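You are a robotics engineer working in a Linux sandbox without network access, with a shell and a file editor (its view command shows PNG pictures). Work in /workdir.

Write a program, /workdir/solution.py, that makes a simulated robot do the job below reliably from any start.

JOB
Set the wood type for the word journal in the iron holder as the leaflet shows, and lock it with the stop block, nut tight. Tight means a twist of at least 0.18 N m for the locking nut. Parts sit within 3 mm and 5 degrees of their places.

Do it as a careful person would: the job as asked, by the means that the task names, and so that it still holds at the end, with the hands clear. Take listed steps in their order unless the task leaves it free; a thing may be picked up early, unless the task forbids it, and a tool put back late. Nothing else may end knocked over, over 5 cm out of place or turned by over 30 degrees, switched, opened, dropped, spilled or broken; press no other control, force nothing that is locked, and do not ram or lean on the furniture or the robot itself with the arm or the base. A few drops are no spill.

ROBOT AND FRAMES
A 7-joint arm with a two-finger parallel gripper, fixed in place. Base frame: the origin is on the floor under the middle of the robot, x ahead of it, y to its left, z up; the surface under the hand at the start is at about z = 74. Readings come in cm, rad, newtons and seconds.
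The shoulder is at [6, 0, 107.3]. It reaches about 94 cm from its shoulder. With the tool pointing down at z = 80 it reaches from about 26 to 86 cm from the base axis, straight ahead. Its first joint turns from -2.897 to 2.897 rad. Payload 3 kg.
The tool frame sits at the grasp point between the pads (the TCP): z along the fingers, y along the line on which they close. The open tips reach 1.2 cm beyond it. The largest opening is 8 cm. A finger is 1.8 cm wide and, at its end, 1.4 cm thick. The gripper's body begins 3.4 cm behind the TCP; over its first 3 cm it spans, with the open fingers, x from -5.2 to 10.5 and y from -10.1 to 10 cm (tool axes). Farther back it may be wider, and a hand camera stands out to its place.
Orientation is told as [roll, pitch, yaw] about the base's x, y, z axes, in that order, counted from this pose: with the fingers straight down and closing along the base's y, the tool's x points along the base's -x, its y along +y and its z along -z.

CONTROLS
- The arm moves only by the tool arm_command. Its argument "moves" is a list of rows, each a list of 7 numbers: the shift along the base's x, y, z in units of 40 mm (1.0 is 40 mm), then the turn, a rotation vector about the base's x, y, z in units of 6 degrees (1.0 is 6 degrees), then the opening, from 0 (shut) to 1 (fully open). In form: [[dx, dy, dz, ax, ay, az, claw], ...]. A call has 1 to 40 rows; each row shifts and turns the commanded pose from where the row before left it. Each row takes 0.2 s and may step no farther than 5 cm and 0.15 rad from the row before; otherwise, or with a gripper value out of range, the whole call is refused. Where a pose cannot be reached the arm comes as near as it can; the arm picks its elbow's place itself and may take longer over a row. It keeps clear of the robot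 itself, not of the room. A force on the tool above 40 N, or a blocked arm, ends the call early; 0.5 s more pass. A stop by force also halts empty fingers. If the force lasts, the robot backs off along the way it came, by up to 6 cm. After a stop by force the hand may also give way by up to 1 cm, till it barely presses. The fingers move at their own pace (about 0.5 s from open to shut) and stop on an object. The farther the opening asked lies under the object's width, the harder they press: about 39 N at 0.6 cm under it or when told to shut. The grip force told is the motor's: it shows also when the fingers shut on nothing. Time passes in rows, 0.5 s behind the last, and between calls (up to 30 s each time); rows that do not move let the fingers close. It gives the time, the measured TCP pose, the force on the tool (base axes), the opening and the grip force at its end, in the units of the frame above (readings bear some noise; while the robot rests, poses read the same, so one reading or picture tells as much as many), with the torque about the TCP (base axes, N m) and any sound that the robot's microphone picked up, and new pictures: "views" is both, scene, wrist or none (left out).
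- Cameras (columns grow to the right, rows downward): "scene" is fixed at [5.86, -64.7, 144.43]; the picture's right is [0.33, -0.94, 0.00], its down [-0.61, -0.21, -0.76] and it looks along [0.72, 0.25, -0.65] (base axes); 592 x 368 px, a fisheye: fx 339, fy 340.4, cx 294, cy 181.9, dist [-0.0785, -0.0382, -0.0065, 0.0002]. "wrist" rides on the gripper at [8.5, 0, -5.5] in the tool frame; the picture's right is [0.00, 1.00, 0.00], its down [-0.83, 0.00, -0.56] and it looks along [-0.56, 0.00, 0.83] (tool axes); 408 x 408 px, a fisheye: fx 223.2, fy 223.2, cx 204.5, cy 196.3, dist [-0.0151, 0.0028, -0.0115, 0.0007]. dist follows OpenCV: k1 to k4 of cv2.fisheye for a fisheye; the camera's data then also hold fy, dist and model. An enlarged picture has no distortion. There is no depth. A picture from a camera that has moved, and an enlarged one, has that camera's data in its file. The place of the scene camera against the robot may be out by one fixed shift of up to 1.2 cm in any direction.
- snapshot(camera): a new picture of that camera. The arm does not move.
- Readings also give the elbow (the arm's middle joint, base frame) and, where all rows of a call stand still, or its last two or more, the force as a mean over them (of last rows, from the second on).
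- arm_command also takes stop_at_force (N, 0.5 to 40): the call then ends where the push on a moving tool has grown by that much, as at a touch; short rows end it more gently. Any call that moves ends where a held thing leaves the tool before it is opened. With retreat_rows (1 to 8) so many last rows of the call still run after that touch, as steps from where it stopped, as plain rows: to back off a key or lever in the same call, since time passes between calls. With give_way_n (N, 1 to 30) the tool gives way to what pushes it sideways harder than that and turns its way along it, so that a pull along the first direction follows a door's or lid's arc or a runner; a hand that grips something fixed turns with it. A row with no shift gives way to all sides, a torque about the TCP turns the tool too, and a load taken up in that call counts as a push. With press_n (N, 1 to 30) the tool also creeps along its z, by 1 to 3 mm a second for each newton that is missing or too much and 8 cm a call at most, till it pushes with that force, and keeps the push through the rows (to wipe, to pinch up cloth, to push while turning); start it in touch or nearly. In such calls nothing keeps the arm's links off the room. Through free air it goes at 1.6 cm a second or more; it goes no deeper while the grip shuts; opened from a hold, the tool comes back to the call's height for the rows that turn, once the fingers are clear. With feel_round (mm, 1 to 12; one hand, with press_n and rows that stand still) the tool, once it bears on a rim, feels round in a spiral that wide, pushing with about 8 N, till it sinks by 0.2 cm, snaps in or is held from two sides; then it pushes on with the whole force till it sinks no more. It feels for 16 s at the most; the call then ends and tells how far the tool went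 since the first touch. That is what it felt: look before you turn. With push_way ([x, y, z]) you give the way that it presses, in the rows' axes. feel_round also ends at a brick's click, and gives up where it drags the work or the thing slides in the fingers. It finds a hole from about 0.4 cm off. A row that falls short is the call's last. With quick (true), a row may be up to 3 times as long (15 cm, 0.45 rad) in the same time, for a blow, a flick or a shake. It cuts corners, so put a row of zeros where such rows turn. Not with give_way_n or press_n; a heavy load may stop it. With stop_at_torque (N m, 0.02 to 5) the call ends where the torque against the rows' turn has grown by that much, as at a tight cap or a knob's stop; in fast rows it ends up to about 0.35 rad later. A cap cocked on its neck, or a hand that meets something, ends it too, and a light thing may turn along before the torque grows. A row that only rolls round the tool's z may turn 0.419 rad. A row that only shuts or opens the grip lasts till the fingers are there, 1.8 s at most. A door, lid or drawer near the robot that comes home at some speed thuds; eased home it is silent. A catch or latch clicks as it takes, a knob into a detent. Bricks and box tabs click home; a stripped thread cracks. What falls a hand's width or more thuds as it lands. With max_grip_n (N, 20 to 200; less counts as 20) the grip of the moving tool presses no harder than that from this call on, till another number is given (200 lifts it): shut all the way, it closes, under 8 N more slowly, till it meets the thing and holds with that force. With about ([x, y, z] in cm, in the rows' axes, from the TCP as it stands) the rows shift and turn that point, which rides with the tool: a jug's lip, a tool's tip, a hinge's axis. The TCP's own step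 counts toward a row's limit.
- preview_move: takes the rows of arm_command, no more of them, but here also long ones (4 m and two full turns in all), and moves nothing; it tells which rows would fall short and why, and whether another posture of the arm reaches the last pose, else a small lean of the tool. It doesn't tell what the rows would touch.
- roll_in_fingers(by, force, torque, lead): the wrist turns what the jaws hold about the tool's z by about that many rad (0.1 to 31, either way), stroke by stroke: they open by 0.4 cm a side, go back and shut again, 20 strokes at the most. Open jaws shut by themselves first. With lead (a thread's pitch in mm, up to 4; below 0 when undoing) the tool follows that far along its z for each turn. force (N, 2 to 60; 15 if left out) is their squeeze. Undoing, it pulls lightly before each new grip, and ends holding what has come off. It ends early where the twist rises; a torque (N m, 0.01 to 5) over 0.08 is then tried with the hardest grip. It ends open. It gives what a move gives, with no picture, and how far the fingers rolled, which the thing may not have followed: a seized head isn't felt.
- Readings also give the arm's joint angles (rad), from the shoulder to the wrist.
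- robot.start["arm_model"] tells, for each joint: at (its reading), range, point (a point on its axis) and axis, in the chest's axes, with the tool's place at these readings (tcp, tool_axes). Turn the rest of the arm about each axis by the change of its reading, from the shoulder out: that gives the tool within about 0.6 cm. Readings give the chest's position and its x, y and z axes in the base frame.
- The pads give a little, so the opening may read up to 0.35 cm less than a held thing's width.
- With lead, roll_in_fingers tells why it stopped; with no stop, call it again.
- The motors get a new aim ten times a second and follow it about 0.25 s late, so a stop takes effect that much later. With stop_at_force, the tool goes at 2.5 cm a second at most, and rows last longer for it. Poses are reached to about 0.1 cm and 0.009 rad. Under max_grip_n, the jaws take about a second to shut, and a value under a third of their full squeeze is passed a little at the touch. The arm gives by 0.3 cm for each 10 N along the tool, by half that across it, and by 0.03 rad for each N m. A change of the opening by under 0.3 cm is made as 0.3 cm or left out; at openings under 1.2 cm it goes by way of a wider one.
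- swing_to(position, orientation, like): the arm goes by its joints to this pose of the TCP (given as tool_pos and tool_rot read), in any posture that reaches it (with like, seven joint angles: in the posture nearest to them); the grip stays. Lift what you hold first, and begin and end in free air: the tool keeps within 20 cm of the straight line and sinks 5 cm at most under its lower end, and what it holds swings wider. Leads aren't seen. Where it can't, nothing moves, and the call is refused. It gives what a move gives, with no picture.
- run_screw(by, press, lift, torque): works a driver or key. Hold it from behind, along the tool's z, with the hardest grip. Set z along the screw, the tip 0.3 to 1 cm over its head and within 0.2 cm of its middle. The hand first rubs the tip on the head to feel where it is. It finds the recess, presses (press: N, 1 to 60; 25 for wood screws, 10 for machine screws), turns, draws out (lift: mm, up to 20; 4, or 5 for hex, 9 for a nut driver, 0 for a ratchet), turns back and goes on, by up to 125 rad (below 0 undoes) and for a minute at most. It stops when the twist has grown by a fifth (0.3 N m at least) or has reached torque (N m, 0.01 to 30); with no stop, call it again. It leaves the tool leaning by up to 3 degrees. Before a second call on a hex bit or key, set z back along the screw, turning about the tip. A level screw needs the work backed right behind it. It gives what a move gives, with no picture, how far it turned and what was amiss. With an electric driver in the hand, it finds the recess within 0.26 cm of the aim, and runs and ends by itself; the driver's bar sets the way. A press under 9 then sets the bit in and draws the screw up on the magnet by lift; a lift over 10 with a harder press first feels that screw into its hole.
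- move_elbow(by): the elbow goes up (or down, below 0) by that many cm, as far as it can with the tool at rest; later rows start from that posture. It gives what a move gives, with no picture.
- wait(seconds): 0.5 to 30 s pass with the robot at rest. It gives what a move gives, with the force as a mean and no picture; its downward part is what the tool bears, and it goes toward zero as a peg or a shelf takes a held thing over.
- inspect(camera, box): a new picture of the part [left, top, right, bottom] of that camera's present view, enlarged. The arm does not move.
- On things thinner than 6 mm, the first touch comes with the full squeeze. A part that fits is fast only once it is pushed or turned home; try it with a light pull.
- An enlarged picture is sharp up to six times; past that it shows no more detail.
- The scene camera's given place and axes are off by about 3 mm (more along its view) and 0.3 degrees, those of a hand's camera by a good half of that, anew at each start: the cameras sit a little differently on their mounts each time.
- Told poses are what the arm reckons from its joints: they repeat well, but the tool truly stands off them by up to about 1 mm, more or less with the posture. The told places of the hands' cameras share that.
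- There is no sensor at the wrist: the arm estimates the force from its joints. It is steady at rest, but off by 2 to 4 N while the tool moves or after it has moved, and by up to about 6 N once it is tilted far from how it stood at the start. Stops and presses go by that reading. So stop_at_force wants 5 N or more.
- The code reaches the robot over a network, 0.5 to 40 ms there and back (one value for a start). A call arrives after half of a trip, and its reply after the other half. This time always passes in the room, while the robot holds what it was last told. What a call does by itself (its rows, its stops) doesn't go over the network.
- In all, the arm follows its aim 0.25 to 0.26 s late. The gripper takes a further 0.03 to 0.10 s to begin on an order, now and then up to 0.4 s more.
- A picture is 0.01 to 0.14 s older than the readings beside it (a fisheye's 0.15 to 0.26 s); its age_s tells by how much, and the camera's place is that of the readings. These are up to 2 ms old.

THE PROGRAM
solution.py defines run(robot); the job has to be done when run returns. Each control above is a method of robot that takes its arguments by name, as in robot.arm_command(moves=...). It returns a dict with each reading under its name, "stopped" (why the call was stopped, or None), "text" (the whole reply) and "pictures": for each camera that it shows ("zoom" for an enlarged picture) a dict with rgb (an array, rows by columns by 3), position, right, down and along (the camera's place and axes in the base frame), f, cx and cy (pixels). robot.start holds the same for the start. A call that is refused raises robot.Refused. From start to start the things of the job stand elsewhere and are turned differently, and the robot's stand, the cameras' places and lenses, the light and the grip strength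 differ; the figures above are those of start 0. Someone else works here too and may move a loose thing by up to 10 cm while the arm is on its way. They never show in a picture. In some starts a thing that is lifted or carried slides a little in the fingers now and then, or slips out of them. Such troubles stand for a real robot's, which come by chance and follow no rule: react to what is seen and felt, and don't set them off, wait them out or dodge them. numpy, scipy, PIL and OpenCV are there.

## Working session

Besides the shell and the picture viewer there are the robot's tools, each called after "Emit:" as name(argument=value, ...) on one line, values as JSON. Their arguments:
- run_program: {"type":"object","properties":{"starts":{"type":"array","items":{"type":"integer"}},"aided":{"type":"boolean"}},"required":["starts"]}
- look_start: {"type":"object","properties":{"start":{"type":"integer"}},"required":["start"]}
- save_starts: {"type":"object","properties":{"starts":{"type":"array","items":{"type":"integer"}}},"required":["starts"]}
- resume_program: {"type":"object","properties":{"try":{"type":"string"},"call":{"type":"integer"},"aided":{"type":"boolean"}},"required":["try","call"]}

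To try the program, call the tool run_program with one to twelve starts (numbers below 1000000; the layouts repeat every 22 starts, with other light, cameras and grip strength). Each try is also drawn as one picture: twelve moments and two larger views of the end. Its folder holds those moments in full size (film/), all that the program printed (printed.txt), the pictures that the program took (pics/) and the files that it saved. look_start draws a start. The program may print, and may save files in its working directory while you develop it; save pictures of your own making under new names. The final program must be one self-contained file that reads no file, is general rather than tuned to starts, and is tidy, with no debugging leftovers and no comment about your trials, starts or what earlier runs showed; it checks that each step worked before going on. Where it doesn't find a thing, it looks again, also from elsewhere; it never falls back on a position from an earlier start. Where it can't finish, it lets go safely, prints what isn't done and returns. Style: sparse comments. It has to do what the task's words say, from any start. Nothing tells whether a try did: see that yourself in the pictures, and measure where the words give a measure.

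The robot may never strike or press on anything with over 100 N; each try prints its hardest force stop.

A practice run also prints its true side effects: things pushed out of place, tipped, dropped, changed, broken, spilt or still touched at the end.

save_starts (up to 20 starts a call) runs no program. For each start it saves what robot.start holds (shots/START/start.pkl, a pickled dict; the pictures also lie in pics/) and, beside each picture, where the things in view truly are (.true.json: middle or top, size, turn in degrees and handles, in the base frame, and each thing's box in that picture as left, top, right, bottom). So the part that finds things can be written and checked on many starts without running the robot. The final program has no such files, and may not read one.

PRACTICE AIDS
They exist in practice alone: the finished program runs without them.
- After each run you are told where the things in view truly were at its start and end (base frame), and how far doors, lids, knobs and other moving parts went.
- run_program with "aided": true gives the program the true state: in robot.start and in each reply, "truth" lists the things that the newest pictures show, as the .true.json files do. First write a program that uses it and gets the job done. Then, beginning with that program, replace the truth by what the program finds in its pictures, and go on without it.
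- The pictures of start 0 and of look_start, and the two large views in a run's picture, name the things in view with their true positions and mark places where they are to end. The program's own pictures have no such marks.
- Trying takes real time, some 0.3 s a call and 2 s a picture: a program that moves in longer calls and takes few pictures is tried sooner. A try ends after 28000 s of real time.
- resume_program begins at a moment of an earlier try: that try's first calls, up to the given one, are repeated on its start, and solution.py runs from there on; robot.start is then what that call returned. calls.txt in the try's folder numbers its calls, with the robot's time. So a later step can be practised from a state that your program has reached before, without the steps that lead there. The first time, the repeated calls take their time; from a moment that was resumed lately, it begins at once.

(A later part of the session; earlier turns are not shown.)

```bash
cd /workdir && cat src/80_job*
```

```text
# ---------------------------------------------------------------- handling

CARRY = STUD_TOP + 1.0
PITCH, THREAD = 0.1, 0.62
TWIST, GENTLER_TWIST = 0.27, 0.22
NUDGES = [(0, 0), (0.1, 0.09), (0.1, -0.09), (0.3, 0.17), (0.3, -0.17)]
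IN_HAND = (0.3, 0.1, 0.17, 0.01, 0.1, 0.01)


def attempt(what, step, *arguments):
    try:
        step(*arguments)
    except Trouble as trouble:
        print(f'While {what}: {trouble}.')
        return False
    return True


def is_home(part):
    """Whether a part, told in the holder's frame, sits in its place."""
    kind, off = part.kind, part.pose.p - seat(part.kind.name).p
    ahead = abs(part.pose.R[0, 0]) if kind.two_way else part.pose.R[0, 0]
    square = part.tilt < 4.5 * DEG and (kind.name == 'nut' or ahead > np.cos(4.5 * DEG))
    # A letter with a gap before it is pushed home by the next one.
    return square and abs(off[2]) < 0.3 and np.hypot(*off[:2]) < (0.7 if kind.name in ROW[:-1] else 0.25)


class Setter(Looker):
    def __init__(self, robot):
        super().__init__(robot)
        self.failed = []

    def choose(self, grasps):
        """The best grasp that the arm reaches and that hasn't failed before."""
        fresh = [g for g in grasps if not any(length([g.tool.p, tool.p]) < 0.7 and (g.tool.R * tool.R).sum(0).min() > 0.95
                                              for tool in self.failed)]
        for grasp in fresh[:12]:
            above = grasp.tool.moved(HOVER * Z)
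            if self.arm.can_follow(self.way_to(above) + glide(above, grasp.tool, 1.5)):
                return grasp
        return None

    def take(self, part, grasp):
        arm, bench = self.arm, self.bench
        self.travel(grasp.tool.moved(HOVER * Z))
        views, boxes = part.views + [arm.zoom(part.pose.p, 8)], bench.things(part)
        now = refine(part.kind, part.pose, views[-1:], boxes=boxes)
        trace('hover', now.support, now.pose.p - part.pose.p)
        if now.support < 0.4 or length([now.pose.p, part.pose.p]) > 0.7:
            raise Trouble('it no longer lies where it was seen')
        now = refine(part.kind, part.pose, views, boxes=boxes)
        now = self.laid_flat(now, views, 0.3) or now
        grasp.tool, part.pose = now.pose @ part.pose.inverse() @ grasp.tool, now.pose
        self.failed.append(grasp.tool)
        arm.opening = grasp.opening
        self.go(glide(arm.tool, grasp.tool.moved(3 * Z)))
        if not arm.move(grasp.tool, 0.4, stop_at_force=10) and arm.tool.p[2] > grasp.tool.p[2] + 0.2:
            raise Trouble('the fingers met something on their way down')
        if length([arm.tool.p, grasp.tool.p]) > 0.15:
            arm.move(grasp.tool)
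        arm.grip(0)
        trace('gripped', arm.width, arm.reading['grip_force'], span(part, arm.tool), arm.tool.p - grasp.tool.p, arm.reading['force'])
        if not 2 * part.kind.half.min() - 0.6 < arm.width < span(part, arm.tool) + 0.3:
            arm.grip(max(grasp.opening, arm.width + 0.6))
            raise Trouble('the fingers did not get it')
        self.failed.pop()
        in_hand = arm.tool.inverse() @ part.pose
        self.held = Part(part.kind, in_hand.moved(-Y * in_hand.p[1]))
        bench.loose.remove(part)

    def lift(self):
        """Raises the held part till it clears the stud and whatever lies about."""
        tool, part = self.arm.tool, self.held.at(self.arm.tool)
        rise = self.bench.holder.p[2] + CARRY - part.pose.p[2] + part.kind.depth(part.pose.R)
        if rise > 0.2:
            self.go(glide(tool, tool.moved(min(rise, 1.5) * Z), 0.5) + glide(tool.moved(min(rise, 1.5) * Z), tool.moved(rise * Z), 2))

    def let_go(self):
        """Opens the fingers a little and lifts them clear."""
        part = self.held.at(self.arm.tool)
        self.arm.grip(self.arm.width + 1.2)
        self.held = None
        self.withdraw()
        return part

    def withdraw(self):
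        arm = self.arm
        arm.shift(2.5 * Z, 0.8, still=0)
        arm.opening = OPEN
        arm.shift((HOVER - 2.5) * Z, still=2)

    def put_down(self):
        """Sets the held part on a free spot of the board, as upright as the grasp allows."""
        arm, bench = self.arm, self.bench
        self.lift()
        for tool in itertools.islice(releases(bench, self.held, arm.tool, arm.width + 1.7), 20):
            above = tool.moved(CARRY * Z)
            path = self.way_to(above)
            if arm.can_follow(path + glide(above, tool, 1.5)):
                self.go(path + glide(above, tool.moved(0.8 * Z), 2))
                arm.move(tool, 0.1, stop_at_force=6)
                trace('put', arm.tool.p - tool.p, arm.reading['force'], arm.reading['stopped'], bench.holder.local(tool.p))
                bench.loose.append(self.let_go())
                return
        raise Trouble('there is no free spot to set it down')

    def restage(self, part):
        """Brings a part into the open, or else a neighbour that is in the hand's way."""
        bench = self.bench
        near = [p for p in bench.loose if p is not part and p.kind.name in STEPS and length([p.pose.p, part.pose.p]) < 7]
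        for other in [part] + near:
            if other is not part:
                other = other in bench.loose and self.examine(other)
            grasp = other and other.kind.name in STEPS and self.choose(shifting_grasps(bench, other))
            if grasp:
                trace('shift', other.kind.name, grasp.cost, grasp.opening, grasp.tool.R[:, 2])
                self.take(other, grasp)
                return self.put_down()
        self.failed = []
        raise Trouble('the hand has no room to take it')

    def measure_held(self):
        """Finds the held part in the fingers, down which it may have slid, and the holder under it."""
        arm, bench, held = self.arm, self.bench, self.held
        pose, axes = arm.tool @ held.pose, arm.tool.R
        view = arm.zoom(pose.p, 6)
        part = max((refine(held.kind, pose.moved(slid * axes[:, 2]), [view], spread=IN_HAND, axes=axes)
                    for slid in (0, 0.35, 0.7)), key=lambda p: p.support - 0.2 * length([p.pose.p, pose.p]))
        if held.kind.name == 'nut' and angle_between(part.pose.R[:, 2], pose.R[:, 2]) < 9 * DEG:
            part = refine(held.kind, Pose(part.pose.p, pose.R), [view], spread=IN_HAND[:3] + (0.001,) * 3, axes=axes)
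        trace('in hand', part.support, (arm.tool.inverse() @ part.pose).p - held.pose.p, turn_vector(arm.tool.R.T @ part.pose.R @ pose.R.T @ arm.tool.R) / DEG)
        if part.support < 0.5:
            raise Trouble('it has shifted in the fingers')
        held.pose = arm.tool.inverse() @ part.pose
        below = bench.holder(seat(held.kind.name).p * X + 2 * Z)
        if not self.fit_holder([arm.zoom(below, 13)], COARSE + FINE, (0.05, 0.3, 0.005), least=0.22):
            raise Trouble('the holder is not where it was')

    def line_up(self, aside):
        """Brings the held part just over its place, so far aside; returns the tool's pose for sitting there."""
        arm, bench, kind = self.arm, self.bench, self.held.kind
        foot, aside = seat(kind.name).p[2] - kind.half[2], bench.holder.R[:, :2] @ aside
        self.lift()
        self.travel(seating_tool(bench, kind, self.held.pose).moved(aside + (CARRY - foot) * Z))
        self.measure_held()
        goal = seating_tool(bench, kind, self.held.pose).moved(aside + 0.06 * Z)
        fingers = bench.holder.local(goal(finger_points(arm.width)))
        if gap(fingers, HOLDER_BOXES) < 0.02 or gap(goal(BODY_POINTS), bench.solids()) < 0.3:
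            raise Trouble('the hand has no room to set it')
        above = goal.moved(((RED_TOP + 1.0 if kind.name in ROW else STUD_TOP + 0.2) - foot) * Z)
        self.go(glide(arm.tool, above, 1.0))
        arm.settle(above)
        return goal

    def sink(self, goal):
        """Moves gently down to the goal; returns how far above it the tool ends."""
        arm = self.arm
        for _ in range(3):
            start = arm.tool.p[2]
            arm.move(goal, 0.1, stop_at_force=7)
            trace('down', self.bench.holder.R.T @ (arm.tool.p - goal.p), arm.reading['force'], bool(arm.reading['stopped']))
            if arm.width < 1:
                raise Trouble('it slipped out of the fingers')
            if arm.tool.p[2] < goal.p[2] + 0.2 or arm.tool.p[2] > start - 0.3:
                break
        return arm.tool.p[2] - goal.p[2]

    def set_type(self):
        """Lowers the held block between the rails and slides it up to the one before."""
        arm, bench = self.arm, self.bench
        behind = [seat(name).p[0] - part.pose.p[0] for name, part in bench.seated.items()][-1:]
        back = 0.3 + max(behind + [0])
        for farther, across in NUDGES:
            goal = self.line_up((-back - farther, across))
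            height = self.sink(goal)
            if height < 0.55:
                goal = goal.moved((back + farther + 0.2) * bench.holder.R[:, 0] + (height + 0.08) * (height > 0.15) * Z)
                arm.move(goal, 0.07, stop_at_force=10)
                trace('slid', bench.holder.R.T @ (arm.tool.p - goal.p), arm.reading['force'], bool(arm.reading['stopped']))
                return
        raise Trouble('it does not go down between the rails')

    def set_on_stud(self, aside, height, slack):
        """Lowers the held part till it is so high over its seat; where it catches, the hand feels for the way."""
        arm = self.arm
        goal = self.line_up(aside).moved(height * Z)
        self.sink(goal)
        for _ in range(4):
            if arm.tool.p[2] < goal.p[2] + slack:
                return
            arm.follow([], 3, press_n=8, feel_round=3)
            trace('felt', self.bench.holder.R.T @ (arm.tool.p - goal.p), arm.reading['stopped'])
        raise Trouble('it does not go down over the stud')

    def seat_held(self):
        bench, kind = self.bench, self.held.kind
        if kind.name == 'nut':
            self.set_on_stud((0, 0), THREAD - 0.2, 0.3)
            self.screw_on()
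            return
        if kind.name in ROW:
            self.set_type()
        elif self.arm.width < kind.half[:2].sum() - 0.03:
            self.set_on_stud((-0.06, 0), 0, 0.55)
        else:
            raise Trouble('it was taken by its longer side')
        self.let_go()
        bench.seated[kind.name] = Part(kind, seat(kind.name))
        self.check_seated(list(bench.seated)[-2:])

    def find_seated(self, name):
        """The part as it sits in the holder, in the holder's frame."""
        bench, part = self.bench, self.bench.seated[name]
        view = self.arm.zoom(bench.holder(part.pose.p), 8)
        others = [b.at(bench.holder) for b in HOLDER_BOXES + [p.box for p in bench.seated.values() if p is not part]]
        others += [p.box for p in bench.loose if p.kind.name == 'nut']
        readings = [refine(part.kind, bench.holder @ part.pose.moved(-d * X), [view], spread=FLAT, boxes=others) for d in (0, 0.4)]
        return max(readings, key=lambda p: p.support).at(bench.holder.inverse())

    def check_seated(self, names):
        """Where one of these parts is out of place, it and all after it count as loose again."""
        bench = self.bench
        for name in names:
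            part = self.find_seated(name)
            trace('seated', name, part.support, part.pose.p - seat(name).p, turn_vector(part.pose.R) / DEG)
            if part.support < 0.35 or not is_home(part):
                for later in STEPS[STEPS.index(name):len(bench.seated)]:
                    bench.loose.append(bench.seated.pop(later).at(bench.holder))
                raise Trouble(f'{TITLES[name]} is not in its place')
            bench.seated[name] = part

    def screw_on(self):
        """Runs the nut down the stud till it has twice stood the full twist."""
        arm, bench, nut = self.arm, self.bench, self.held
        bottom = np.r_[arm.tool.p[:2], bench.holder(seat('nut').p)[2] + grasp_height(nut.kind)]
        whole_way, rolled, stops = 2 * np.pi * THREAD / PITCH, 0.0, 0
        bench.loose.append(nut.at(arm.tool))
        self.held = None
        while stops < 2:
            if rolled > 3 * whole_way:
                raise Trouble('it does not come tight')
            twist = TWIST if rolled < 1.3 * whole_way else GENTLER_TWIST
            arm.reading = arm.robot.roll_in_fingers(by=20, force=15, torque=twist, lead=10 * PITCH)
            arm.opening = arm.width
            trace('rolled', arm.tool.p[2] - bottom[2], arm.reading['fingers rolled'], arm.width, arm.reading['stopped'])
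            if arm.width < 2 * nut.kind.half[0]:
                raise Trouble('it came off the stud')
            rolled += max(abs(arm.reading['fingers rolled']), 3)
            stops += 'torque' in (arm.reading['stopped'] or '')
            arm.move(Pose(bottom + THREAD * max(1 - rolled / whole_way, 0) * Z, arm.tool.R), 0.2, stop_at_force=8)
        self.withdraw()
        bench.loose.pop()
        bench.seated['nut'] = Part(nut.kind, seat('nut'))
        self.check_seated(['nut'])

    def recover(self):
        """Gets the hand clear and empty, and finds out how the holder and the row stand."""
        arm, bench = self.arm, self.bench
        arm.follow([])
        if self.held and arm.width < 1:
            fallen = self.held.at(arm.tool)
            fallen.pose.p[2] = bench.level(fallen.pose.p) + fallen.kind.depth(fallen.pose.R)
            bench.loose.append(fallen)
            self.held = None
        if self.held:
            self.lift()
        elif arm.opening < OPEN or not bench.is_free(arm.tool, OPEN):
            self.withdraw()
        if self.held:
            self.put_down()
        if self.find_holder():
            self.calibrate()
        if bench.seated and self.face(bench.row()[-1].pose.p, self.slants()[0], 28):
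            self.check_seated(list(bench.seated))
        self.scan(bench.holder.p, 15)

    def advance(self, name):
        """Seats the part, or does one thing that has to come first."""
        bench = self.bench
        part, place = self.locate(name), seat(name)
        local = part.at(bench.holder.inverse())
        if is_home(local) and name != 'nut':
            bench.loose.remove(part)
            bench.seated[name] = local
            return
        room = box(place.p[0] - part.kind.half[0] - 0.8, place.p[0] + part.kind.half[0], -4, 4, 0, 9).at(bench.holder)
        for other in bench.loose:
            if other is not part and gap(other.box.surface(0.5), [room]) < 0:
                other = self.examine(other)
                if other:
                    self.restage(other)
                return
        grasp = self.choose(square_grasps(bench, part))
        if grasp is None:
            self.restage(part)
            return
        trace('square', grasp.cost, grasp.opening)
        self.take(part, grasp)
        if name == 'nut' and length([local.pose.p[:2], place.p[:2]]) < 0.5:
            self.screw_on()
        else:
            self.seat_held()

    def work(self):
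        if not any(attempt('looking round', self.prepare) for _ in range(3)):
            raise Trouble('the bench could not be measured')
        tries, well = dict.fromkeys(STEPS, 0), True
        while len(self.bench.seated) < len(STEPS):
            name = STEPS[len(self.bench.seated)]
            tries[name] += 1
            if tries[name] > 20:
                raise Trouble(f'{TITLES[name]} could not be set')
            well = attempt(f'setting {TITLES[name]}', self.advance, name) if well else attempt('recovering', self.recover)

    def stand_clear(self):
        arm = self.arm
        if self.held and arm.width > 1 and not attempt('letting go', self.put_down):
            arm.shift((TABLE + TIP - arm.tool.p[2]) * Z, 0.4, stop_at_force=6)
            self.let_go()
        arm.opening = OPEN
        arm.shift(max(TABLE + 20 - arm.tool.p[2], 0) * Z, still=3)


def run(robot):
    setter = Setter(robot)
    for stage in (setter.work, setter.stand_clear):
        try:
            stage()
        except Missing as missing:
            print(f'Could not find {missing}.')
        except (Trouble, robot.Refused) as trouble:
            print(f'Gave up: {trouble}.')
    left = [TITLES[name] for name in STEPS if name not in setter.bench.seated]
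    print(f"Not set: {', '.join(left)}." if left else 'The type is set and locked.')
```

```bash
cd /workdir && cat src/10_geometry.py src/20_view.py src/30_models.py src/34_kinds.py; cut -c1-200 src/32_letters.py
```

```text
import itertools

import cv2
import numpy as np
from scipy.optimize import least_squares
from scipy.spatial.transform import Rotation

# Lengths are in cm, angles in rad.
X, Y, Z = np.eye(3)
DEG = np.pi / 180


def unit(v):
    return v / np.maximum(np.linalg.norm(v, axis=-1, keepdims=True), 1e-9)


def turn(vector):
    return cv2.Rodrigues(np.asarray(vector, float))[0]


def turn_vector(matrix):
    return Rotation.from_matrix(matrix).as_rotvec()


def angle_between(a, b):
    return float(np.arccos(np.clip(unit(a) @ unit(b), -1, 1)))


def heading(v):
    return float(np.arctan2(v[1], v[0]))


def wrap(angle):
    return (angle + np.pi) % (2 * np.pi) - np.pi


class Pose:
    def __init__(self, p=(0, 0, 0), R=np.eye(3)):
        self.p, self.R = np.array(p, float), R

    def __call__(self, points):
        return np.asarray(points, float) @ self.R.T + self.p

    def __matmul__(self, other):
        return Pose(self(other.p), self.R @ other.R)

    def local(self, points):
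        return (np.asarray(points, float) - self.p) @ self.R

    def inverse(self):
        return Pose(-self.p @ self.R, self.R.T)

    def moved(self, shift=(0, 0, 0), spin=(0, 0, 0)):
        return Pose(self.p + shift, turn(spin) @ self.R)


class Box:
    def __init__(self, pose, half):
        self.pose, self.half = pose, np.array(half, float)

    def at(self, pose):
        return Box(pose @ self.pose, self.half)

    def distance(self, points):
        """Below 0 inside."""
        d = np.abs(self.pose.local(points)) - self.half
        return np.linalg.norm(np.maximum(d, 0), axis=-1) + np.minimum(d.max(-1), 0)

    def hides(self, points, eye):
        start, way = self.pose.local(points), (eye - points) @ self.pose.R + 1e-9
        a, b = (-self.half - start) / way, (self.half - start) / way
        return np.maximum(np.minimum(a, b).max(-1), 0) < np.minimum(np.maximum(a, b).min(-1), 1)

    def surface(self, step):
        grid = np.array(list(itertools.product(*(np.linspace(-1, 1, 2 + int(2 * h / step)) for h in self.half))))
        return self.pose(grid[np.abs(grid).max(1) == 1] * self.half)


def box(*limits):
    low, high = np.sort(np.reshape(limits, (3, 2))).T
    return Box(Pose((low + high) / 2), (high - low) / 2)


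# ---------------------------------------------------------------- pictures

class View:
    """A picture and its camera; mount corrects the camera's told place, gain its colour cast."""

    def __init__(self, picture, mount=Pose(), gain=1.0, covers=()):
        axes = np.column_stack([picture[k] for k in ('right', 'down', 'along')])
        self.told = Pose(picture['position'], Rotation.from_matrix(axes).as_matrix())
        self.camera = self.told @ mount
        self.f = np.array([picture['f'], picture.get('fy', picture['f'])], float)
        self.centre = np.array([picture['cx'], picture['cy']], float)
        self.dist = np.array(picture['dist'], float) if picture.get('model') == 'fisheye' else None
        self.rgb = picture['rgb']
        self.shape = self.rgb.shape[:2]
        self.smooth = cv2.GaussianBlur((self.rgb * gain).astype(np.float32), (0, 0), 1.0)
        hidden = np.zeros(self.shape, np.uint8)
        for shape, pose in covers:
            hidden |= shape.paint(self.shape, pose, self.project, self.camera.p)
        self.hidden = cv2.dilate(hidden, np.ones((5, 5), np.uint8))

    def project(self, points, camera=None):
        c = (camera or self.camera).local(points)
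        if self.dist is None:
            return c[..., :2] / np.maximum(c[..., 2:], 1e-3) * self.f + self.centre
        off_axis = np.arctan2(np.hypot(c[..., 0], c[..., 1]), c[..., 2])
        a = np.minimum(off_axis, 1.2)
        radius = off_axis * (1 + sum(k * a ** (2 * i + 2) for i, k in enumerate(self.dist)))
        return unit(c[..., :2]) * radius[..., None] * self.f + self.centre

    def rays(self, pixels):
        d = (np.asarray(pixels, float) - self.centre) / self.f
        if self.dist is not None:
            radius = np.linalg.norm(d, axis=-1, keepdims=True)
            a = radius
            for _ in range(5):
                a = radius / (1 + sum(k * a ** (2 * i + 2) for i, k in enumerate(self.dist)))
            d = unit(d) * np.tan(np.minimum(a, 1.5))
        return unit(np.concatenate([d, np.ones_like(d[..., :1])], -1)) @ self.camera.R.T

    def on_level(self, pixels, z):
        d = self.rays(pixels)
        return self.camera.p + d * (z - self.camera.p[2]) / np.minimum(d[..., 2:], -1e-3)

    def scale(self, point):
        """Pixels to the cm at that point."""
        return self.f[0] / max(self.camera.local(point)[2], 1.0)

    def inside(self, pixels, border=2):
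        return ((pixels >= border) & (pixels < np.array(self.shape[::-1]) - 1 - border)).all(-1)

    def sample(self, pixels):
        return sample(self.smooth, pixels)


def sample(image, pixels, mode=cv2.INTER_LINEAR):
    at = np.ascontiguousarray(pixels, np.float32).reshape(len(pixels), -1, 2)
    values = cv2.remap(image, at, None, mode, borderMode=cv2.BORDER_REPLICATE)
    return values.reshape(pixels.shape[:-1] + image.shape[2:])


def warmth(rgb):
    return (rgb[..., 0] - rgb[..., 2]) / (rgb[..., 0] + rgb[..., 2] + 16)


def redness(rgb):
    return (rgb[..., 0] - rgb[..., 1]) / (rgb[..., 0] + rgb[..., 1] + 16)


def yellowness(rgb):
    return (rgb[..., 1] - rgb[..., 2]) / (rgb[..., 1] + rgb[..., 2] + 16)


def brightness(rgb):
    return (rgb[..., 0] + rgb[..., 1]) / 2


def ramp(value, low, high):
    return np.clip((value - low) / (high - low), 0, 1)


def disc(diameter):
    n = int(diameter) // 2 * 2 + 1
    return cv2.getStructuringElement(cv2.MORPH_ELLIPSE, (n, n))


# ---------------------------------------------------------------- shapes of the things

WOOD, INK, BRASS, METAL, RED, BLUE, IRON = range(1, 8)


def rectangle(x0, x1, y0, y1):
    return np.array([[x0, y0], [x1, y0], [x1, y1], [x0, y1]], float)


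def circle(radius, x=0.0, sides=20):
    a = np.arange(sides) * 2 * np.pi / sides
    return np.column_stack([x + radius * np.cos(a), radius * np.sin(a)])


class Prism:
    """Rings (outer ones anticlockwise) drawn out from z0 to z1."""

    def __init__(self, stuff, rings, z0, z1, step=0.2):
        self.stuff, self.z0, self.z1 = stuff, z0, z1
        self.convex = len(rings) == 1 and cv2.isContourConvex(rings[0].astype(np.float32))
        self.splits = np.cumsum([len(r) for r in rings])[:-1]
        flat = np.vstack(rings)
        self.corners = np.array([np.column_stack([flat, np.full(len(flat), z)]) for z in (z0, z1)])
        marks = []
        for ring in rings:
            ring = np.column_stack([ring, np.zeros(len(ring))])
            sides = np.roll(ring, -1, 0) - ring
            normals = np.cross(unit(sides), Z)
            for i, (start, side, normal) in enumerate(zip(ring, sides, normals)):
                n = max(1, round(np.linalg.norm(side) / step))
                for s, (z, cap) in itertools.product((np.arange(n) + 0.5) / n, ((z0, -Z), (z1, Z))):
                    marks.append((start + s * side + z * Z, unit(side), cap, normal))
                n = int((z1 - z0) / step) if self.convex else 0
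                for s in (np.arange(n) + 0.5) / max(n, 1):
                    marks.append((start + (z0 + s * (z1 - z0)) * Z, Z, normals[i - 1], normal))
        self.points, self.tangents, self.face_a, self.face_b = np.array(marks).transpose(1, 0, 2)

    def paint(self, image, to_pixels, value):
        low, high = np.round(np.clip(to_pixels(self.corners), -2000, 2000) * 16).astype(np.int32)
        if self.convex:
            cv2.fillConvexPoly(image, cv2.convexHull(np.vstack([low, high])), value, shift=4)
            return
        for s in np.linspace(0, 1, 2 + min(int(np.abs(high - low).max()) // 32, 8)):
            level = (low + s * (high - low)).astype(np.int32)
            cv2.fillPoly(image, np.split(level, self.splits), value, shift=4)


class Shape:
    """Prisms stacked along z."""

    def __init__(self, prisms):
        self.prisms = prisms
        self.stuffs = np.array([0] + [p.stuff for p in prisms], np.uint8)
        self.corners = np.vstack([p.corners.reshape(-1, 3) for p in prisms])

    def paint(self, size, pose, project, eye):
        """A picture of which prism, counted from 1, shows where."""
        image, height = np.zeros(size, np.uint8), pose.local(eye)[2]
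        for number, prism in sorted(enumerate(self.prisms, 1), key=lambda p: -max(p[1].z0 - height, height - p[1].z1, 0)):
            prism.paint(image, lambda c: project(pose(c)), number)
        return image

    def edges(self, pose, view, boxes=()):
        """Visible edge points (own frame), their outward normals in the picture and their sorts (0: a crease)."""
        labels = self.paint(view.shape, pose, view.project, view.camera.p)
        eye, found = pose.local(view.camera.p), []
        for number, prism in enumerate(self.prisms, 1):
            look = unit(eye - prism.points)
            a, b = (prism.face_a * look).sum(1), (prism.face_b * look).sum(1)
            outline = a * b < 0
            crease = (np.minimum(a, b) > 0.15) & ((prism.face_a * prism.face_b).sum(1) < 0.5)
            keep = outline | (crease & (prism.stuff != INK))
            if not keep.any():
                continue
            points, outline = prism.points[keep], outline[keep]
            at = view.project(pose(points))
            along = view.project(pose(points + 0.01 * prism.tangents[keep])) - at
            normals = unit(along[:, ::-1] * [1, -1])
            outward = view.project(pose(points + 0.01 * (prism.face_a + prism.face_b)[keep])) - at
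            normals *= np.where((normals * outward).sum(1, keepdims=True) < 0, -1, 1)
            inner, outer = (sample(labels, at + s * normals, cv2.INTER_NEAREST) for s in (-2.5, 2.5))
            seen = (inner == number) & (self.stuffs[outer] != INK) & ((outer != number) == outline)
            seen &= view.inside(at, 4) & (sample(view.hidden, at, cv2.INTER_NEAREST) == 0)
            for other in boxes:
                seen &= ~other.hides(pose(points), view.camera.p)
            sorts = np.where(self.stuffs[outer] != prism.stuff, prism.stuff, 0)
            found.append((points[seen], normals[seen], sorts[seen]))
        return [np.concatenate(part) for part in zip(*found)] if found else ([], [], [])


ROW = ['J', 'O', 'U', 'R', 'N', 'A', 'L', 'flower']
STEPS = ROW + ['stop', 'nut']
TITLES = {name: f'the {name}' + ' block' * (name != 'nut') for name in STEPS}


class Kind:
    """A loose thing. Its own frame, at its middle, is the holder's once it is set."""

    def __init__(self, name, half, prisms, two_way=False):
        self.name, self.half, self.shape, self.two_way = name, np.array(half), Shape(prisms), two_way

    def depth(self, R):
        """How far it reaches below its middle."""
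        return -(self.shape.corners @ R[2]).min()

    def tilt(self, R):
        """How far its face is turned from up; the stop block has two."""
        return float(np.arccos(np.clip(abs(R[2, 2]) if self.name == 'stop' else R[2, 2], -1, 1)))

    def wobble(self, R):
        """How far it is from lying flat on some side."""
        if self.name == 'nut':
            return abs((self.tilt(R) + np.pi / 4) % (np.pi / 2) - np.pi / 4)
        return float(np.arccos(min(np.abs(R[2]).max(), 1)))


def type_block(name, width, rings):
    side = width / 2 - 0.015
    return Kind(name, (width / 2, 1.7, 1.15), [Prism(WOOD, [rectangle(-side, side, -1.685, 1.685)], -1.15, 0.83),
                                               Prism(INK, rings, 0.83, 1.16, 0.15)], name in ('O', 'flower'))


def flower_rings():
    a = np.arange(48) * np.pi / 24
    return [(0.87 + 0.44 * np.abs(np.cos(4 * a)))[:, None] * circle(1, sides=48), circle(0.28, sides=8)[::-1]]


def bore(radius, z):
    return [Prism(INK, [circle(radius, sides=16)], low, low + 0.005) for low in (z, -z - 0.005)]


KINDS = {name: type_block(name, width, [np.array([xy.split(',') for xy in ring.split()], float) / 100
                                        for ring in outline.split('/')])
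         for name, (width, outline) in LETTERS.items()}
KINDS['flower'] = type_block('flower', 2.8, flower_rings())
TYPES = list(KINDS.values())
KINDS['stop'] = Kind('stop', (1.8, 1.7, 1.0),
                     [Prism(METAL, [rectangle(-1.785, 1.785, -1.685, 1.685)], -1, 1), *bore(0.37, 1.0)], True)
KINDS['nut'] = Kind('nut', (1.3, 1.3, 0.75), [Prism(BRASS, [circle(1.28, sides=48)], -0.25, 0.75),
                                              Prism(BRASS, [circle(0.7, sides=28)], -0.75, -0.25), *bore(0.32, 0.75)], True)

# The holder's frame lies on the board under its middle, x toward the red end.
BED, RAIL_TOP, RED_TOP, STUD_TOP, RED_FACE, STUD_X = 1.2, 2.1, 2.63, 4.2, 11.08, -9.28
HOLDER = Shape([Prism(IRON, [rectangle(-12.55, 12.55, -3.18, 3.18)], 0, BED - 0.15, 0.4),
                Prism(BRASS, [rectangle(-RED_FACE, RED_FACE, 1.8, 2.21)], BED, RAIL_TOP, 0.3),
                Prism(BRASS, [rectangle(-RED_FACE, RED_FACE, -2.21, -1.8)], BED, RAIL_TOP, 0.3),
                Prism(RED, [rectangle(RED_FACE, 12.06, -2.21, 2.21)], BED, RED_TOP, 0.15)])
RAILS = Shape(HOLDER.prisms[1:])
HOLDER_BOXES = [box(-12.6, 12.6, -3.2, 3.2, 0, BED), box(RED_FACE, 12.06, -2.21, 2.21, BED, RED_TOP),
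                box(STUD_X - 0.3, STUD_X + 0.3, -0.3, 0.3, BED, STUD_TOP),
                *(box(-RED_FACE, RED_FACE, 1.8 * s, 2.21 * s, BED, RAIL_TOP) for s in (1, -1))]
TABLE, BOARD_HALF, BOARD_HEIGHT, LEAFLET_SIZE = 74.0, np.array([33.0, 12.0]), 0.9, (42.0, 28.5)
BOARD = Shape([Prism(BLUE, [rectangle(-33, 33, -12, 12)], -0.01, 0, 1.0)])


def seat(name):
    """Where a part belongs, in the holder's frame."""
    if name in ROW:
        x = RED_FACE - sum(2 * KINDS[n].half[0] for n in ROW[:ROW.index(name)]) - KINDS[name].half[0]
        return Pose((x, 0, BED + KINDS[name].half[2]))
    return Pose((STUD_X, 0, BED + KINDS[name].half[2] + (2 * KINDS['stop'].half[2] if name == 'nut' else 0)))


CAMERA = Pose((8.5, 0, -5.5), np.array([[0, 1, 0], [-0.8268, 0, -0.5625], [-0.5625, 0, 0.8268]]).T)
FINGER = Shape([Prism(IRON, [np.array([[0, 1.25], [0, -3.4], [3.0, -3.4], [1.6, 1.25]])], -1.05, 1.05)])
PALM = Shape([Prism(IRON, [rectangle(-2.3, 2.3, -10.2, 10.2)], -5.0, -3.4)])


def hand_covers(tool, opening):
    """The hand's parts that hide things from its camera."""
    return [(PALM, tool)] + [(FINGER, tool @ Pose(s * opening / 2 * Y, np.column_stack([s * Y, Z, s * X])))
                             for s in (1, -1)]


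# Width of each block, and the outline of its mirrored letter as x,y in tenths of a mm.
LETTERS = {
    'J': (1.51, '-65,93 -48,93 -48,-75 -39,-103 -20,-123 12,-130 45,-126 66,-114 66,-43 32,-43 32,-65 28,-79 13,-85 '
                '-2,-78 -7,-65 -7,93 17,93 17,129 -65,129'),
    'O': (2.36, '88,0 84,45 73,80 55,107 31,123 0,130 -31,123 -55,107 -73,80 -84,45 -88,0 -84,-45 -73,-80 -55,-107 '
                '-31,-123 0,-130 31,-123 55,-107 73,-80 84,-45 / 44,-38 35,-66 21,-83 0,-88 -21,-83 -35,-66 -44,-38 '
                '-48,0 -44,38 -35,66 -21,83 0,88 21,83 35,66 44,38 48,0'),
    'U': (2.47, '-94,93 -76,93 -76,-62 -67,-98 -40,-122 0,-130 40,-122 67,-98 76,-62 76,93 94,93 94,129 18,129 18,93 '
                '37,93 37,-55 25,-79 0,-86 -25,-79 -37,-55 -37,93 -18,93 -18,129 -94,129'),
    'R': (2.21, '-5,129 -39,122 -65,98 -72,58 -64,17 -42,-10 -73,-92 -90,-92 -90,-129 -13,-129 -13,-92 -30,-92 -2,-29 '
                '32,-29 32,-92 12,-92 12,-129 90,-129 90,-92 72,-92 72,93 90,93 90,129 / 32,88 32,12 -3,12 -23,25 '
                '-30,50 -24,78 -4,88'),
    'N': (2.57, '-99,93 -83,93 -83,-129 -42,-129 41,33 41,-93 23,-93 23,-129 99,-129 99,-93 83,-93 83,93 99,93 99,129 '
                '42,129 -41,-33 -41,93 -23,93 -23,129 -99,129'),
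    'A': (2.67, '-83,-92 -100,-92 -100,-129 -20,-129 -20,-92 -39,-92 -30,-61 34,-61 42,-92 27,-92 27,-129 100,-129 '
                '100,-92 84,-92 33,93 50,93 50,129 -21,129 / 3,67 26,-21 -24,-21'),
    'L': (1.90, '-5,93 14,93 14,-86 -39,-86 -39,-48 -74,-48 -74,-129 73,-129 73,-93 55,-93 55,93 73,93 73,129 -5,129'),
    'E': (1.80, '-69,58 -34,58 -34,87 16,87 16,22 -54,22 -54,-20 16,-20 16,-87 -40,-87 -40,-57 -73,-57 -73,-129 '
                '73,-129 73,-93 56,-93 56,93 73,93 73,129 -69,129'),
    'T': (2.09, '-80,56 -47,56 -47,89 -20,89 -20,-93 -43,-93 -43,-129 43,-129 43,-93 20,-93 20,89 47,89 47,56 80,56 '
                '80,129 -80,129'),
}
```

```bash
cd /workdir && cat src/40_fit.py src/50_recognise.py src/55_survey.py
```

```text
# ---------------------------------------------------------------- fitting shapes to edges

def find_edges(view, pixels, normals, sorts, reach):
    """How far along each normal the picture's edge lies, and how clear it is (0 to 1)."""
    steps = np.arange(-int(reach) - 3, int(reach) + 4)
    line = pixels[:, None] + normals[:, None] * steps[:, None]
    beside = normals[:, None, ::-1] * [1.5, -1.5]
    rgb = (view.sample(line) + view.sample(line + beside) + view.sample(line - beside)) / 3
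    inner, outer = rgb[:, :-4], rgb[:, 4:]
    level = brightness(inner + outer) / 2 + 15
    change = np.abs(outer - inner).max(-1) / level / 0.08
    cooler = (warmth(inner) - warmth(outer)) / 0.08
    lighter = (brightness(outer) - brightness(inner)) / level / 0.25
    less_red = (redness(inner) - redness(outer)) / 0.08
    sorts = sorts[:, None]
    response = np.select([(sorts == WOOD) | (sorts == BRASS), sorts == BLUE, sorts == INK, sorts == RED],
                         [cooler, -cooler, lighter, less_red], change)
    middle = response[:, 1:-1]
    merit = np.sqrt(np.clip(middle, 0, 3)) * np.exp(-0.7 * (steps[3:-3] / reach) ** 2)
    merit *= (middle >= response[:, :-2]) & (middle > response[:, 2:])
    row, peak = np.arange(len(pixels))[:, None], merit.argmax(1)[:, None] + 1
    # Colour ratios shift an edge toward its darker side, so it is placed by the plain colour step.
    near = np.clip(peak + np.arange(-2, 3), 0, response.shape[1] - 1)
    jump = (outer - inner)[row, near]
    jump = np.maximum((jump * jump[:, 2:3]).sum(-1), 0)
    jump = np.maximum(jump - 0.5 * jump.max(1, keepdims=True), 1e-6)
    offset = (jump * steps[near + 2]).sum(1) / jump.sum(1)
    return offset, ramp(response[row, peak][:, 0], 0.25, 0.8) * (merit.max(1) > 0)


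def fit_edges(views, edges, place, start, spread, reaches):
    """Adjusts parameters till the edges lie on those of the pictures.

    edges(x, view) gives what Shape.edges gives; place(x, view) the thing's pose and the camera's.
    Returns the parameters and, for each edge point, its sort and how well it is borne out.
    """
    x, spread = np.array(start, float), np.array(spread, float)

    def pixels(x, view, points):
        pose, camera = place(x, view)
        return view.project(pose(points), camera)

    support = np.zeros((2, 0))
    for reach in reaches:
        rows, offsets, weights, sorts = [], [], [], []
        for view in views:
            points, normals, sort = edges(x, view)
            if len(points) < 6:
                continue
            scale = view.scale(place(x, view)[0](points.mean(0)))
            at = pixels(x, view, points)
            offset, clear = find_edges(view, at, normals, sort, max(reach * scale, 2.5))
            rows.append(np.column_stack([((pixels(x + 1e-4 * e, view, points) - at) * normals).sum(1)
                                         for e in np.eye(len(x))]) / 1e-4 / scale)
            offsets.append(offset / scale)
            weights.append(clear)
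            sorts.append(sort)
        if not rows:
            break
        rows, offsets, weights, sorts = (np.concatenate(a) for a in (rows, offsets, weights, sorts))
        rows, step = rows * spread, np.zeros(len(x))
        for _ in range(4):
            w = weights * np.where(sorts == 0, 0.3, 1) / (1 + ((offsets - rows @ step) / (0.3 * reach)) ** 2)
            w = w / max(0.1, reach) ** 2
            step = np.linalg.solve((rows.T * w) @ rows + np.eye(len(x)), (rows.T * w) @ offsets - (x - start) / spread)
        x += step * spread
        support = np.array([sorts, weights * np.exp(-((offsets - rows @ step) / 0.06) ** 2)])
    return x, support


# ---------------------------------------------------------------- recognising the loose things

COARSE, FINE = (0.35, 0.25), (0.18, 0.12, 0.08)
FREE, FLAT = (0.5, 0.5, 0.5, 0.2, 0.2, 0.2), (0.5, 0.5, 0.002, 0.0005, 0.0005, 0.2)
COLOURS = np.eye(IRON + 1, dtype=np.float32)[:, [WOOD, INK, BRASS]]


class Part:
    def __init__(self, kind, pose, support=0.0, score=0.0):
        self.kind, self.pose, self.support, self.score = kind, pose, support, score
        self.views = []

    def at(self, pose):
        return Part(self.kind, pose @ self.pose, self.support, self.score)

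    @property
    def box(self):
        return Box(self.pose, self.kind.half)

    @property
    def tilt(self):
        return self.kind.tilt(self.pose.R)

    @property
    def hides_letter(self):
        return self.kind in TYPES and self.tilt > 50 * DEG


def colour_maps(view, point):
    """How well each pixel suits wood, ink and brass, from -1 to 1."""
    yellow, red, bright = yellowness(view.smooth), redness(view.smooth), brightness(view.smooth)
    warm = ramp(yellow, 0.05, 0.09)
    near = np.zeros(view.shape, np.uint8)
    cv2.circle(near, tuple(int(c) for c in view.project(point)), int(2.5 * view.scale(point)), 1, -1)
    lit = bright[(warm > 0.9) & (near > 0)]
    bright = bright / (np.percentile(lit, 85) if len(lit) > 30 else 200.0)
    brass = warm * ramp(yellow - red, 0.1, 0.16)
    wood = warm * (1 - brass) * ramp(bright + 1.5 * yellow, 0.52, 0.66)
    ink = (1 - wood) * ramp(bright + yellow, 0.7, 0.56) * np.maximum(warm, ramp(red - 0.8 * yellow, 0.005, 0.03))
    return ((2 * np.dstack([wood, ink, brass]) - 1) * (view.hidden == 0)[..., None]).astype(np.float32)


def attitudes(kind, all_ways):
    """Turns in which a thing may lie: face up, or else tipped, on a side or face down."""
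    if kind.name == 'nut':
        tips = [turn(X * t * DEG) for t in (22, 48, 70, 90, 158)]
        return [np.eye(3), turn(X * np.pi)] + [turn(Z * a * DEG) @ t for t in tips for a in range(0, 360, 20)]
    turns = [turn(Z * a * DEG) for a in range(0, 180 if kind.two_way else 360, 12)]
    if not all_ways:
        return turns
    tips = [turn(20 * DEG * np.array([np.cos(a), np.sin(a), 0])) for a in np.arange(6) * np.pi / 3]
    sides = [turn(v * np.pi / 2) for v in (Y, -Y, X, -X, 2 * Y)]
    return [t @ r for t in tips for r in turns] + [turn(Z * a * DEG) @ s for s in sides for a in range(0, 360, 15)]


def rough_places(view, maps, point, ground, choices):
    """For each (kind, turn), the place near point where its colours suit the picture best."""
    k = 9 / view.scale(point)
    corner = view.project(point) - 41.5 / k
    window = np.array([[k, 0, -k * corner[0]], [0, k, -k * corner[1]]])
    small = cv2.warpAffine(cv2.GaussianBlur(maps, (0, 0), 0.6 / k), window, (84, 84))
    found = []
    for kind, R in choices:
        level = ground + kind.depth(R)
        pose = Pose(view.on_level(corner + 41.5 / k, level), R)
        labels = kind.shape.paint((48, 48), pose, lambda p: (view.project(p) - corner) * k - 18, view.camera.p)
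        _, gain, _, at = cv2.minMaxLoc(cv2.matchTemplate(small, COLOURS[kind.shape.stuffs[labels]], cv2.TM_CCORR))
        found.append(Part(kind, Pose(view.on_level(corner + (np.array(at) + 23.5) / k, level), R), score=gain))
    return sorted(found, key=lambda part: -part.score)


def refine(kind, pose, views, reaches=COARSE + FINE, spread=FREE, boxes=(), axes=np.eye(3)):
    """The part as it fits the pictures; spread is how far it may shift along and turn about the axes."""
    def moved(x):
        return pose.moved(axes @ x[:3], axes @ x[3:])

    x, (sorts, support) = fit_edges(views, lambda x, v: kind.shape.edges(moved(x), v, boxes),
                                    lambda x, v: (moved(x), v.camera), np.zeros(6), spread, reaches)
    weights = np.where(sorts == 0, 0.3, 1)
    return Part(kind, moved(x), (weights * support).sum() / (weights.sum() + 3))


def colour_fit(part, view, maps):
    """The area (cm2) that the part explains, and the area that it takes up."""
    labels = part.kind.shape.stuffs[part.kind.shape.paint(view.shape, part.pose, view.project, view.camera.p)]
    gain = (maps * COLOURS[labels]).sum()
    return np.array([gain, np.count_nonzero(labels[view.hidden == 0])]) / view.scale(part.pose.p) ** 2


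def distinct(parts, count):
    kept = []
    for part in parts:
        axes = [2] if part.kind.name == 'nut' else [1, 2]
        if all(k.kind is not part.kind or (k.pose.R * part.pose.R).sum(0)[axes].min() < 0.85 for k in kept):
            kept.append(part)
        if len(kept) == count:
            break
    return kept


def match_colours(views, point, ground, kinds, all_ways):
    """Readings of the wooden or brass thing near point, the best first."""
    maps = [colour_maps(v, point) for v in views]
    choices = [(kind, R) for kind in kinds for R in attitudes(kind, all_ways)]
    rough = rough_places(views[0], maps[0], point, ground, choices)
    tried = distinct(rough, 10 if all_ways else 4)
    tried += distinct([p for p in rough if p.kind.name == 'nut' and p not in tried], 3)
    readings = [refine(p.kind, refine(p.kind, p.pose, views[:1], (0.35, 0.25)).pose, views) for p in tried]
    best = max(readings, key=lambda p: p.support)
    if best.kind.name != 'nut':
        twins = [(k, best.pose @ Pose(R=turn(Z * a))) for k in kinds for a in (0, np.pi)
                 if k.name != 'nut' and abs(k.half[0] - best.kind.half[0]) < 0.13 and (k is not best.kind or a)]
        readings += [refine(kind, pose, views, (0.15, 0.1, 0.08)) for kind, pose in twins]
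    areas = np.array([sum(colour_fit(p, v, m) for v, m in zip(views, maps)) for p in readings])
    whole = max(areas[areas[:, 0].argmax(), 1], 1.0)
    for part, gain in zip(readings, areas[:, 0]):
        part.score = (part.support + gain / whole) / 2
    return sorted(readings, key=lambda p: -p.score)


def dark_spots(rgb, scale):
    """How much each pixel looks like the stop block's hole; scale is in pixels to the cm."""
    bright = cv2.GaussianBlur(brightness(rgb), (0, 0), 0.1 * scale) + 10
    ring = disc(1.7 * scale)
    ring = ring - cv2.erode(ring, disc(3), borderValue=0)
    plain = np.abs(warmth(rgb)) < 0.14
    plain = cv2.filter2D(plain.astype(np.float32), -1, ring / ring.sum()) > 0.9
    return (1 - bright / cv2.erode(bright, ring)) * plain


def match_stop(views, point, ground):
    """Readings of the stop block, sought from its hole, the best first."""
    view, kind = views[0], KINDS['stop']
    scale = view.scale(point)
    spots = dark_spots(view.smooth, scale) * (1 - view.hidden)
    rows, columns = np.indices(view.shape)
    u, v = view.project(point)
    spots[np.hypot(columns - u, rows - v) > 2.5 * scale] = 0
    _, depth, _, at = cv2.minMaxLoc(spots)
    if depth < 0.15:
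        return []
    hole = (spots > depth / 2) & (np.hypot(columns - at[0], rows - at[1]) < 0.7 * scale)
    hole = np.array([columns[hole].mean(), rows[hole].mean()])
    rough = []
    for R in attitudes(kind, True):
        face = R[:, 2] * np.sign(R[:, 2] @ (view.camera.p - point))
        pose = Pose(view.on_level(hole, ground + kind.depth(R) + face[2]) - face, R)
        points, normals, sorts = kind.shape.edges(pose, view)
        if len(points) > 20:
            offset, clear = find_edges(view, view.project(pose(points)), normals, sorts, 0.25 * scale)
            rough.append(Part(kind, pose, score=np.mean(clear * np.exp(-(offset / scale / 0.2) ** 2))))
    readings = [refine(kind, refine(kind, p.pose, views[:1], (0.3, 0.2)).pose, views)
                for p in distinct(sorted(rough, key=lambda p: -p.score), 6)]
    if readings:
        best = max(readings, key=lambda p: p.support)
        readings.append(refine(kind, best.pose @ Pose(R=turn(Z * np.pi / 2)), views, (0.2, 0.15, 0.1, 0.08)))
    for part in readings:
        part.score = part.support
        part.pose = part.pose @ Pose(R=turn(X * np.pi * (part.pose.R[2, 2] < 0)))
    return sorted(readings, key=lambda p: -p.score)


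def recognise(views, point, ground, kinds):
    readings = []
    coloured = [k for k in kinds if k.name != 'stop']
    if coloured and (colour_maps(views[0], point)[..., ::2] > 0.5).sum() > views[0].scale(point) ** 2:
        readings = match_colours(views, point, ground, coloured, False)
        if readings[0].score < 0.76:
            readings += match_colours(views, point, ground, coloured, True)
    if KINDS['stop'] in kinds and max((p.score for p in readings), default=0) < 0.7:
        readings += match_stop(views, point, ground)
    return sorted(readings, key=lambda p: -p.score)


# ---------------------------------------------------------------- finding the board, the holder and the leaflet

WARM = 0.11


class Plan:
    """A picture redrawn as from straight above, on the level of a point; scale is in pixels to the cm."""

    def __init__(self, view, middle, half, scale):
        self.corner, self.scale, self.eye = middle - [half, half, 0], scale, view.camera.p
        rows, columns = np.indices((int(2 * half * scale),) * 2) / scale
        self.points = self.corner + np.dstack([columns, rows, 0 * rows])
        self.pixels = view.project(self.points)
        self.seen = view.inside(self.pixels) & (sample(view.hidden, self.pixels, cv2.INTER_NEAREST) == 0)
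        self.seen &= unit(self.points - self.eye) @ view.camera.R[:, 2] > 0.45
        self.rgb = view.sample(self.pixels)

    def behind(self, boxes, margin=0.0):
        """Where the boxes stand or hide the level."""
        image = np.zeros(self.seen.shape, np.uint8)
        for solid in boxes:
            way = Box(solid.pose, solid.half + margin).surface(1e3) - self.eye
            on_level = self.eye + way * (self.corner[2] - self.eye[2]) / np.minimum(way[:, 2:], -2.0)
            cv2.fillConvexPoly(image, cv2.convexHull(((on_level - self.corner)[:, :2] * self.scale).astype(np.int32)), 1)
        return image > 0

    def opened(self, mask, diameter):
        return cv2.morphologyEx(mask.astype(np.uint8), cv2.MORPH_OPEN, disc(diameter * self.scale), borderValue=0) > 0

    def grown(self, mask, by):
        return cv2.dilate(mask.astype(np.uint8), disc(2 * by * self.scale)) > 0

    def depth(self, mask):
        """How far inside the mask each point lies."""
        return cv2.distanceTransform(mask.astype(np.uint8), cv2.DIST_L2, 5) / self.scale

    def patches(self, mask, least):
        """The connected patches of at least so many cm2, the largest first."""
        count, labels, stats, _ = cv2.connectedComponentsWithStats(mask.astype(np.uint8))
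        areas = stats[:, cv2.CC_STAT_AREA] / self.scale ** 2
        return [labels == i for i in sorted(range(1, count), key=lambda i: -areas[i]) if areas[i] >= least]

    def outline(self, mask):
        """The least rectangle round a patch, as a flat box with its x along the longer side."""
        middle, size, angle = cv2.minAreaRect(self.points[mask][:, :2].astype(np.float32))
        yaw = (angle + 90 * (size[0] < size[1])) * DEG
        return Box(Pose((*middle, self.corner[2]), turn(Z * yaw)), (max(size) / 2, min(size) / 2, 0))


def blue_patches(view):
    plan = Plan(view, (TABLE + BOARD_HEIGHT) * Z, 110, 3)
    blue = (warmth(plan.rgb) < -0.07) & (brightness(plan.rgb) > 25) & plan.seen
    return [plan.outline(patch) for patch in plan.patches(plan.opened(blue, 1), 15)]


def table_gain(view, board):
    """The factors that make the table beside the board grey."""
    plan = Plan(view, board.p - BOARD_HEIGHT * Z, 40, 2)
    off = Box(board, [*BOARD_HALF, 2]).distance(plan.points)
    beside = plan.seen & (off > 2) & (off < 9) & (board.local(plan.points)[..., 1] < 0)
    colours = plan.rgb[beside]
    colour = np.median(colours[brightness(colours) >= np.median(brightness(colours))], axis=0)
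    return colour.mean() / colour


def fit_board(views, board):
    def moved(x):
        return board.moved((*x[:2], 0), Z * x[2])

    x, _ = fit_edges(views, lambda x, v: BOARD.edges(moved(x), v), lambda x, v: (moved(x), v.camera),
                     np.zeros(3), (1, 1, 0.02), (1.0, 0.6, 0.4))
    return moved(x)


def rough_holder(view, board):
    """The holder's frame, from its red end and the rails that run from it; None if they don't show."""
    plan = Plan(view, board.p + RAIL_TOP * Z, 35, 6)
    on_board = Box(board, [*BOARD_HALF, 5]).distance(plan.points) < 0
    brass = cv2.GaussianBlur(ramp(yellowness(plan.rgb), 0.05, 0.25), (0, 0), 1.5)
    rails = np.array([[x, y, 0] for x in np.arange(-22, -1.5, 0.5) for y in (-2, 2)])
    best = (0.2, None)
    for patch in plan.patches((redness(plan.rgb) - 0.5 * np.abs(yellowness(plan.rgb)) > 0.13) & on_board & plan.seen, 1.5):
        end = plan.points[patch].mean(0) - RAIL_TOP * Z
        for yaw in np.arange(360) * DEG:
            pose = Pose(end, turn(Z * yaw))
            merit = sample(brass, (pose(rails) - plan.corner)[:, :2] * plan.scale).mean()
            if merit > best[0]:
                best = merit, pose @ Pose(-(RED_FACE + 0.5) * X)
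    return best[1]


def leaflet_boxes(views, board):
    """The standing leaflet, from the marks on it that two pictures share; none if there are too few."""
    sift = cv2.SIFT_create(contrastThreshold=0.02)
    marks = [sift.detectAndCompute(cv2.cvtColor(v.rgb, cv2.COLOR_RGB2GRAY), (v.hidden == 0).astype(np.uint8))
             for v in views]
    if min(len(spots) for spots, _ in marks) < 20:
        return []
    pairs = cv2.BFMatcher(crossCheck=True).match(marks[0][1], marks[1][1])
    a = views[0].rays([marks[0][0][m.queryIdx].pt for m in pairs])
    b = views[1].rays([marks[1][0][m.trainIdx].pt for m in pairs])
    base, normal = views[1].camera.p - views[0].camera.p, np.cross(a, b)
    points = views[0].camera.p + a * ((np.cross(base, b) * normal).sum(1) / (normal ** 2 + 1e-9).sum(1))[:, None]
    points = board.local(points[np.abs(unit(normal) @ base) < 0.4])
    points = points[(points[:, 2] > 2.5) & (points[:, 1] > BOARD_HALF[1]) & (np.linalg.norm(points, axis=1) < 60)]
    if len(points) < 20:
        return []
    terms = np.column_stack([np.ones(len(points)), points[:, 0], points[:, 2]])
    triples = np.random.default_rng(0).integers(len(points), size=(300, 3))
    planes = [np.linalg.lstsq(terms[t], points[t, 1], rcond=None)[0] for t in triples]
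    plane = max(planes, key=lambda p: np.count_nonzero(np.abs(terms @ p - points[:, 1]) < 0.3))
    for _ in range(2):
        on = np.abs(terms @ plane - points[:, 1]) < 0.4
        plane = np.linalg.lstsq(terms[on], points[on, 1], rcond=None)[0]
    if np.count_nonzero(on) < 20:
        return []
    foot = Pose((0, plane[0] - BOARD_HEIGHT * plane[2], -BOARD_HEIGHT),
                turn(Z * np.arctan(plane[1])) @ turn(-X * np.arctan(plane[2])))
    left, right = np.percentile(foot.local(points[on])[:, 0], [1, 99])
    unmarked = LEAFLET_SIZE[0] - (right - left)
    spare = max(unmarked / 2 + 1.2, unmarked - 4, 1.0)
    return [box(left - spare, right + spare, -0.25, 14, 0, LEAFLET_SIZE[1]).at(board @ foot)]


class Mounds:
    """The heaps of cloth beside the board, taken to rise evenly from their outlines."""

    def __init__(self, view, board, leaflet):
        self.plan = plan = Plan(view, board.p - BOARD_HEIGHT * Z, 75, 2)
        near = Box(board, [*BOARD_HALF, 2]).distance(plan.points) < 30
        cloth = plan.opened((warmth(plan.rgb) > WARM) & plan.seen & near & ~plan.behind(leaflet, 1), 6)
        self.depth = plan.depth(cloth) - np.minimum(plan.depth(~cloth), 50)

    def distance(self, points):
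        depth = sample(self.depth, (np.atleast_2d(points) - self.plan.corner)[:, :2] * self.plan.scale)
        return 0.6 * (points[..., 2] - TABLE - np.minimum(1.3 * depth.reshape(points.shape[:-1]), 11.5))


def peaks(plan, values, least, apart):
    """The points at which the values are highest."""
    values, found = values.copy(), []
    while values.max() > least:
        found.append(plan.points.reshape(-1, 3)[values.argmax()])
        values[np.linalg.norm(plan.points - found[-1], axis=-1) < apart] = 0
    return found
```

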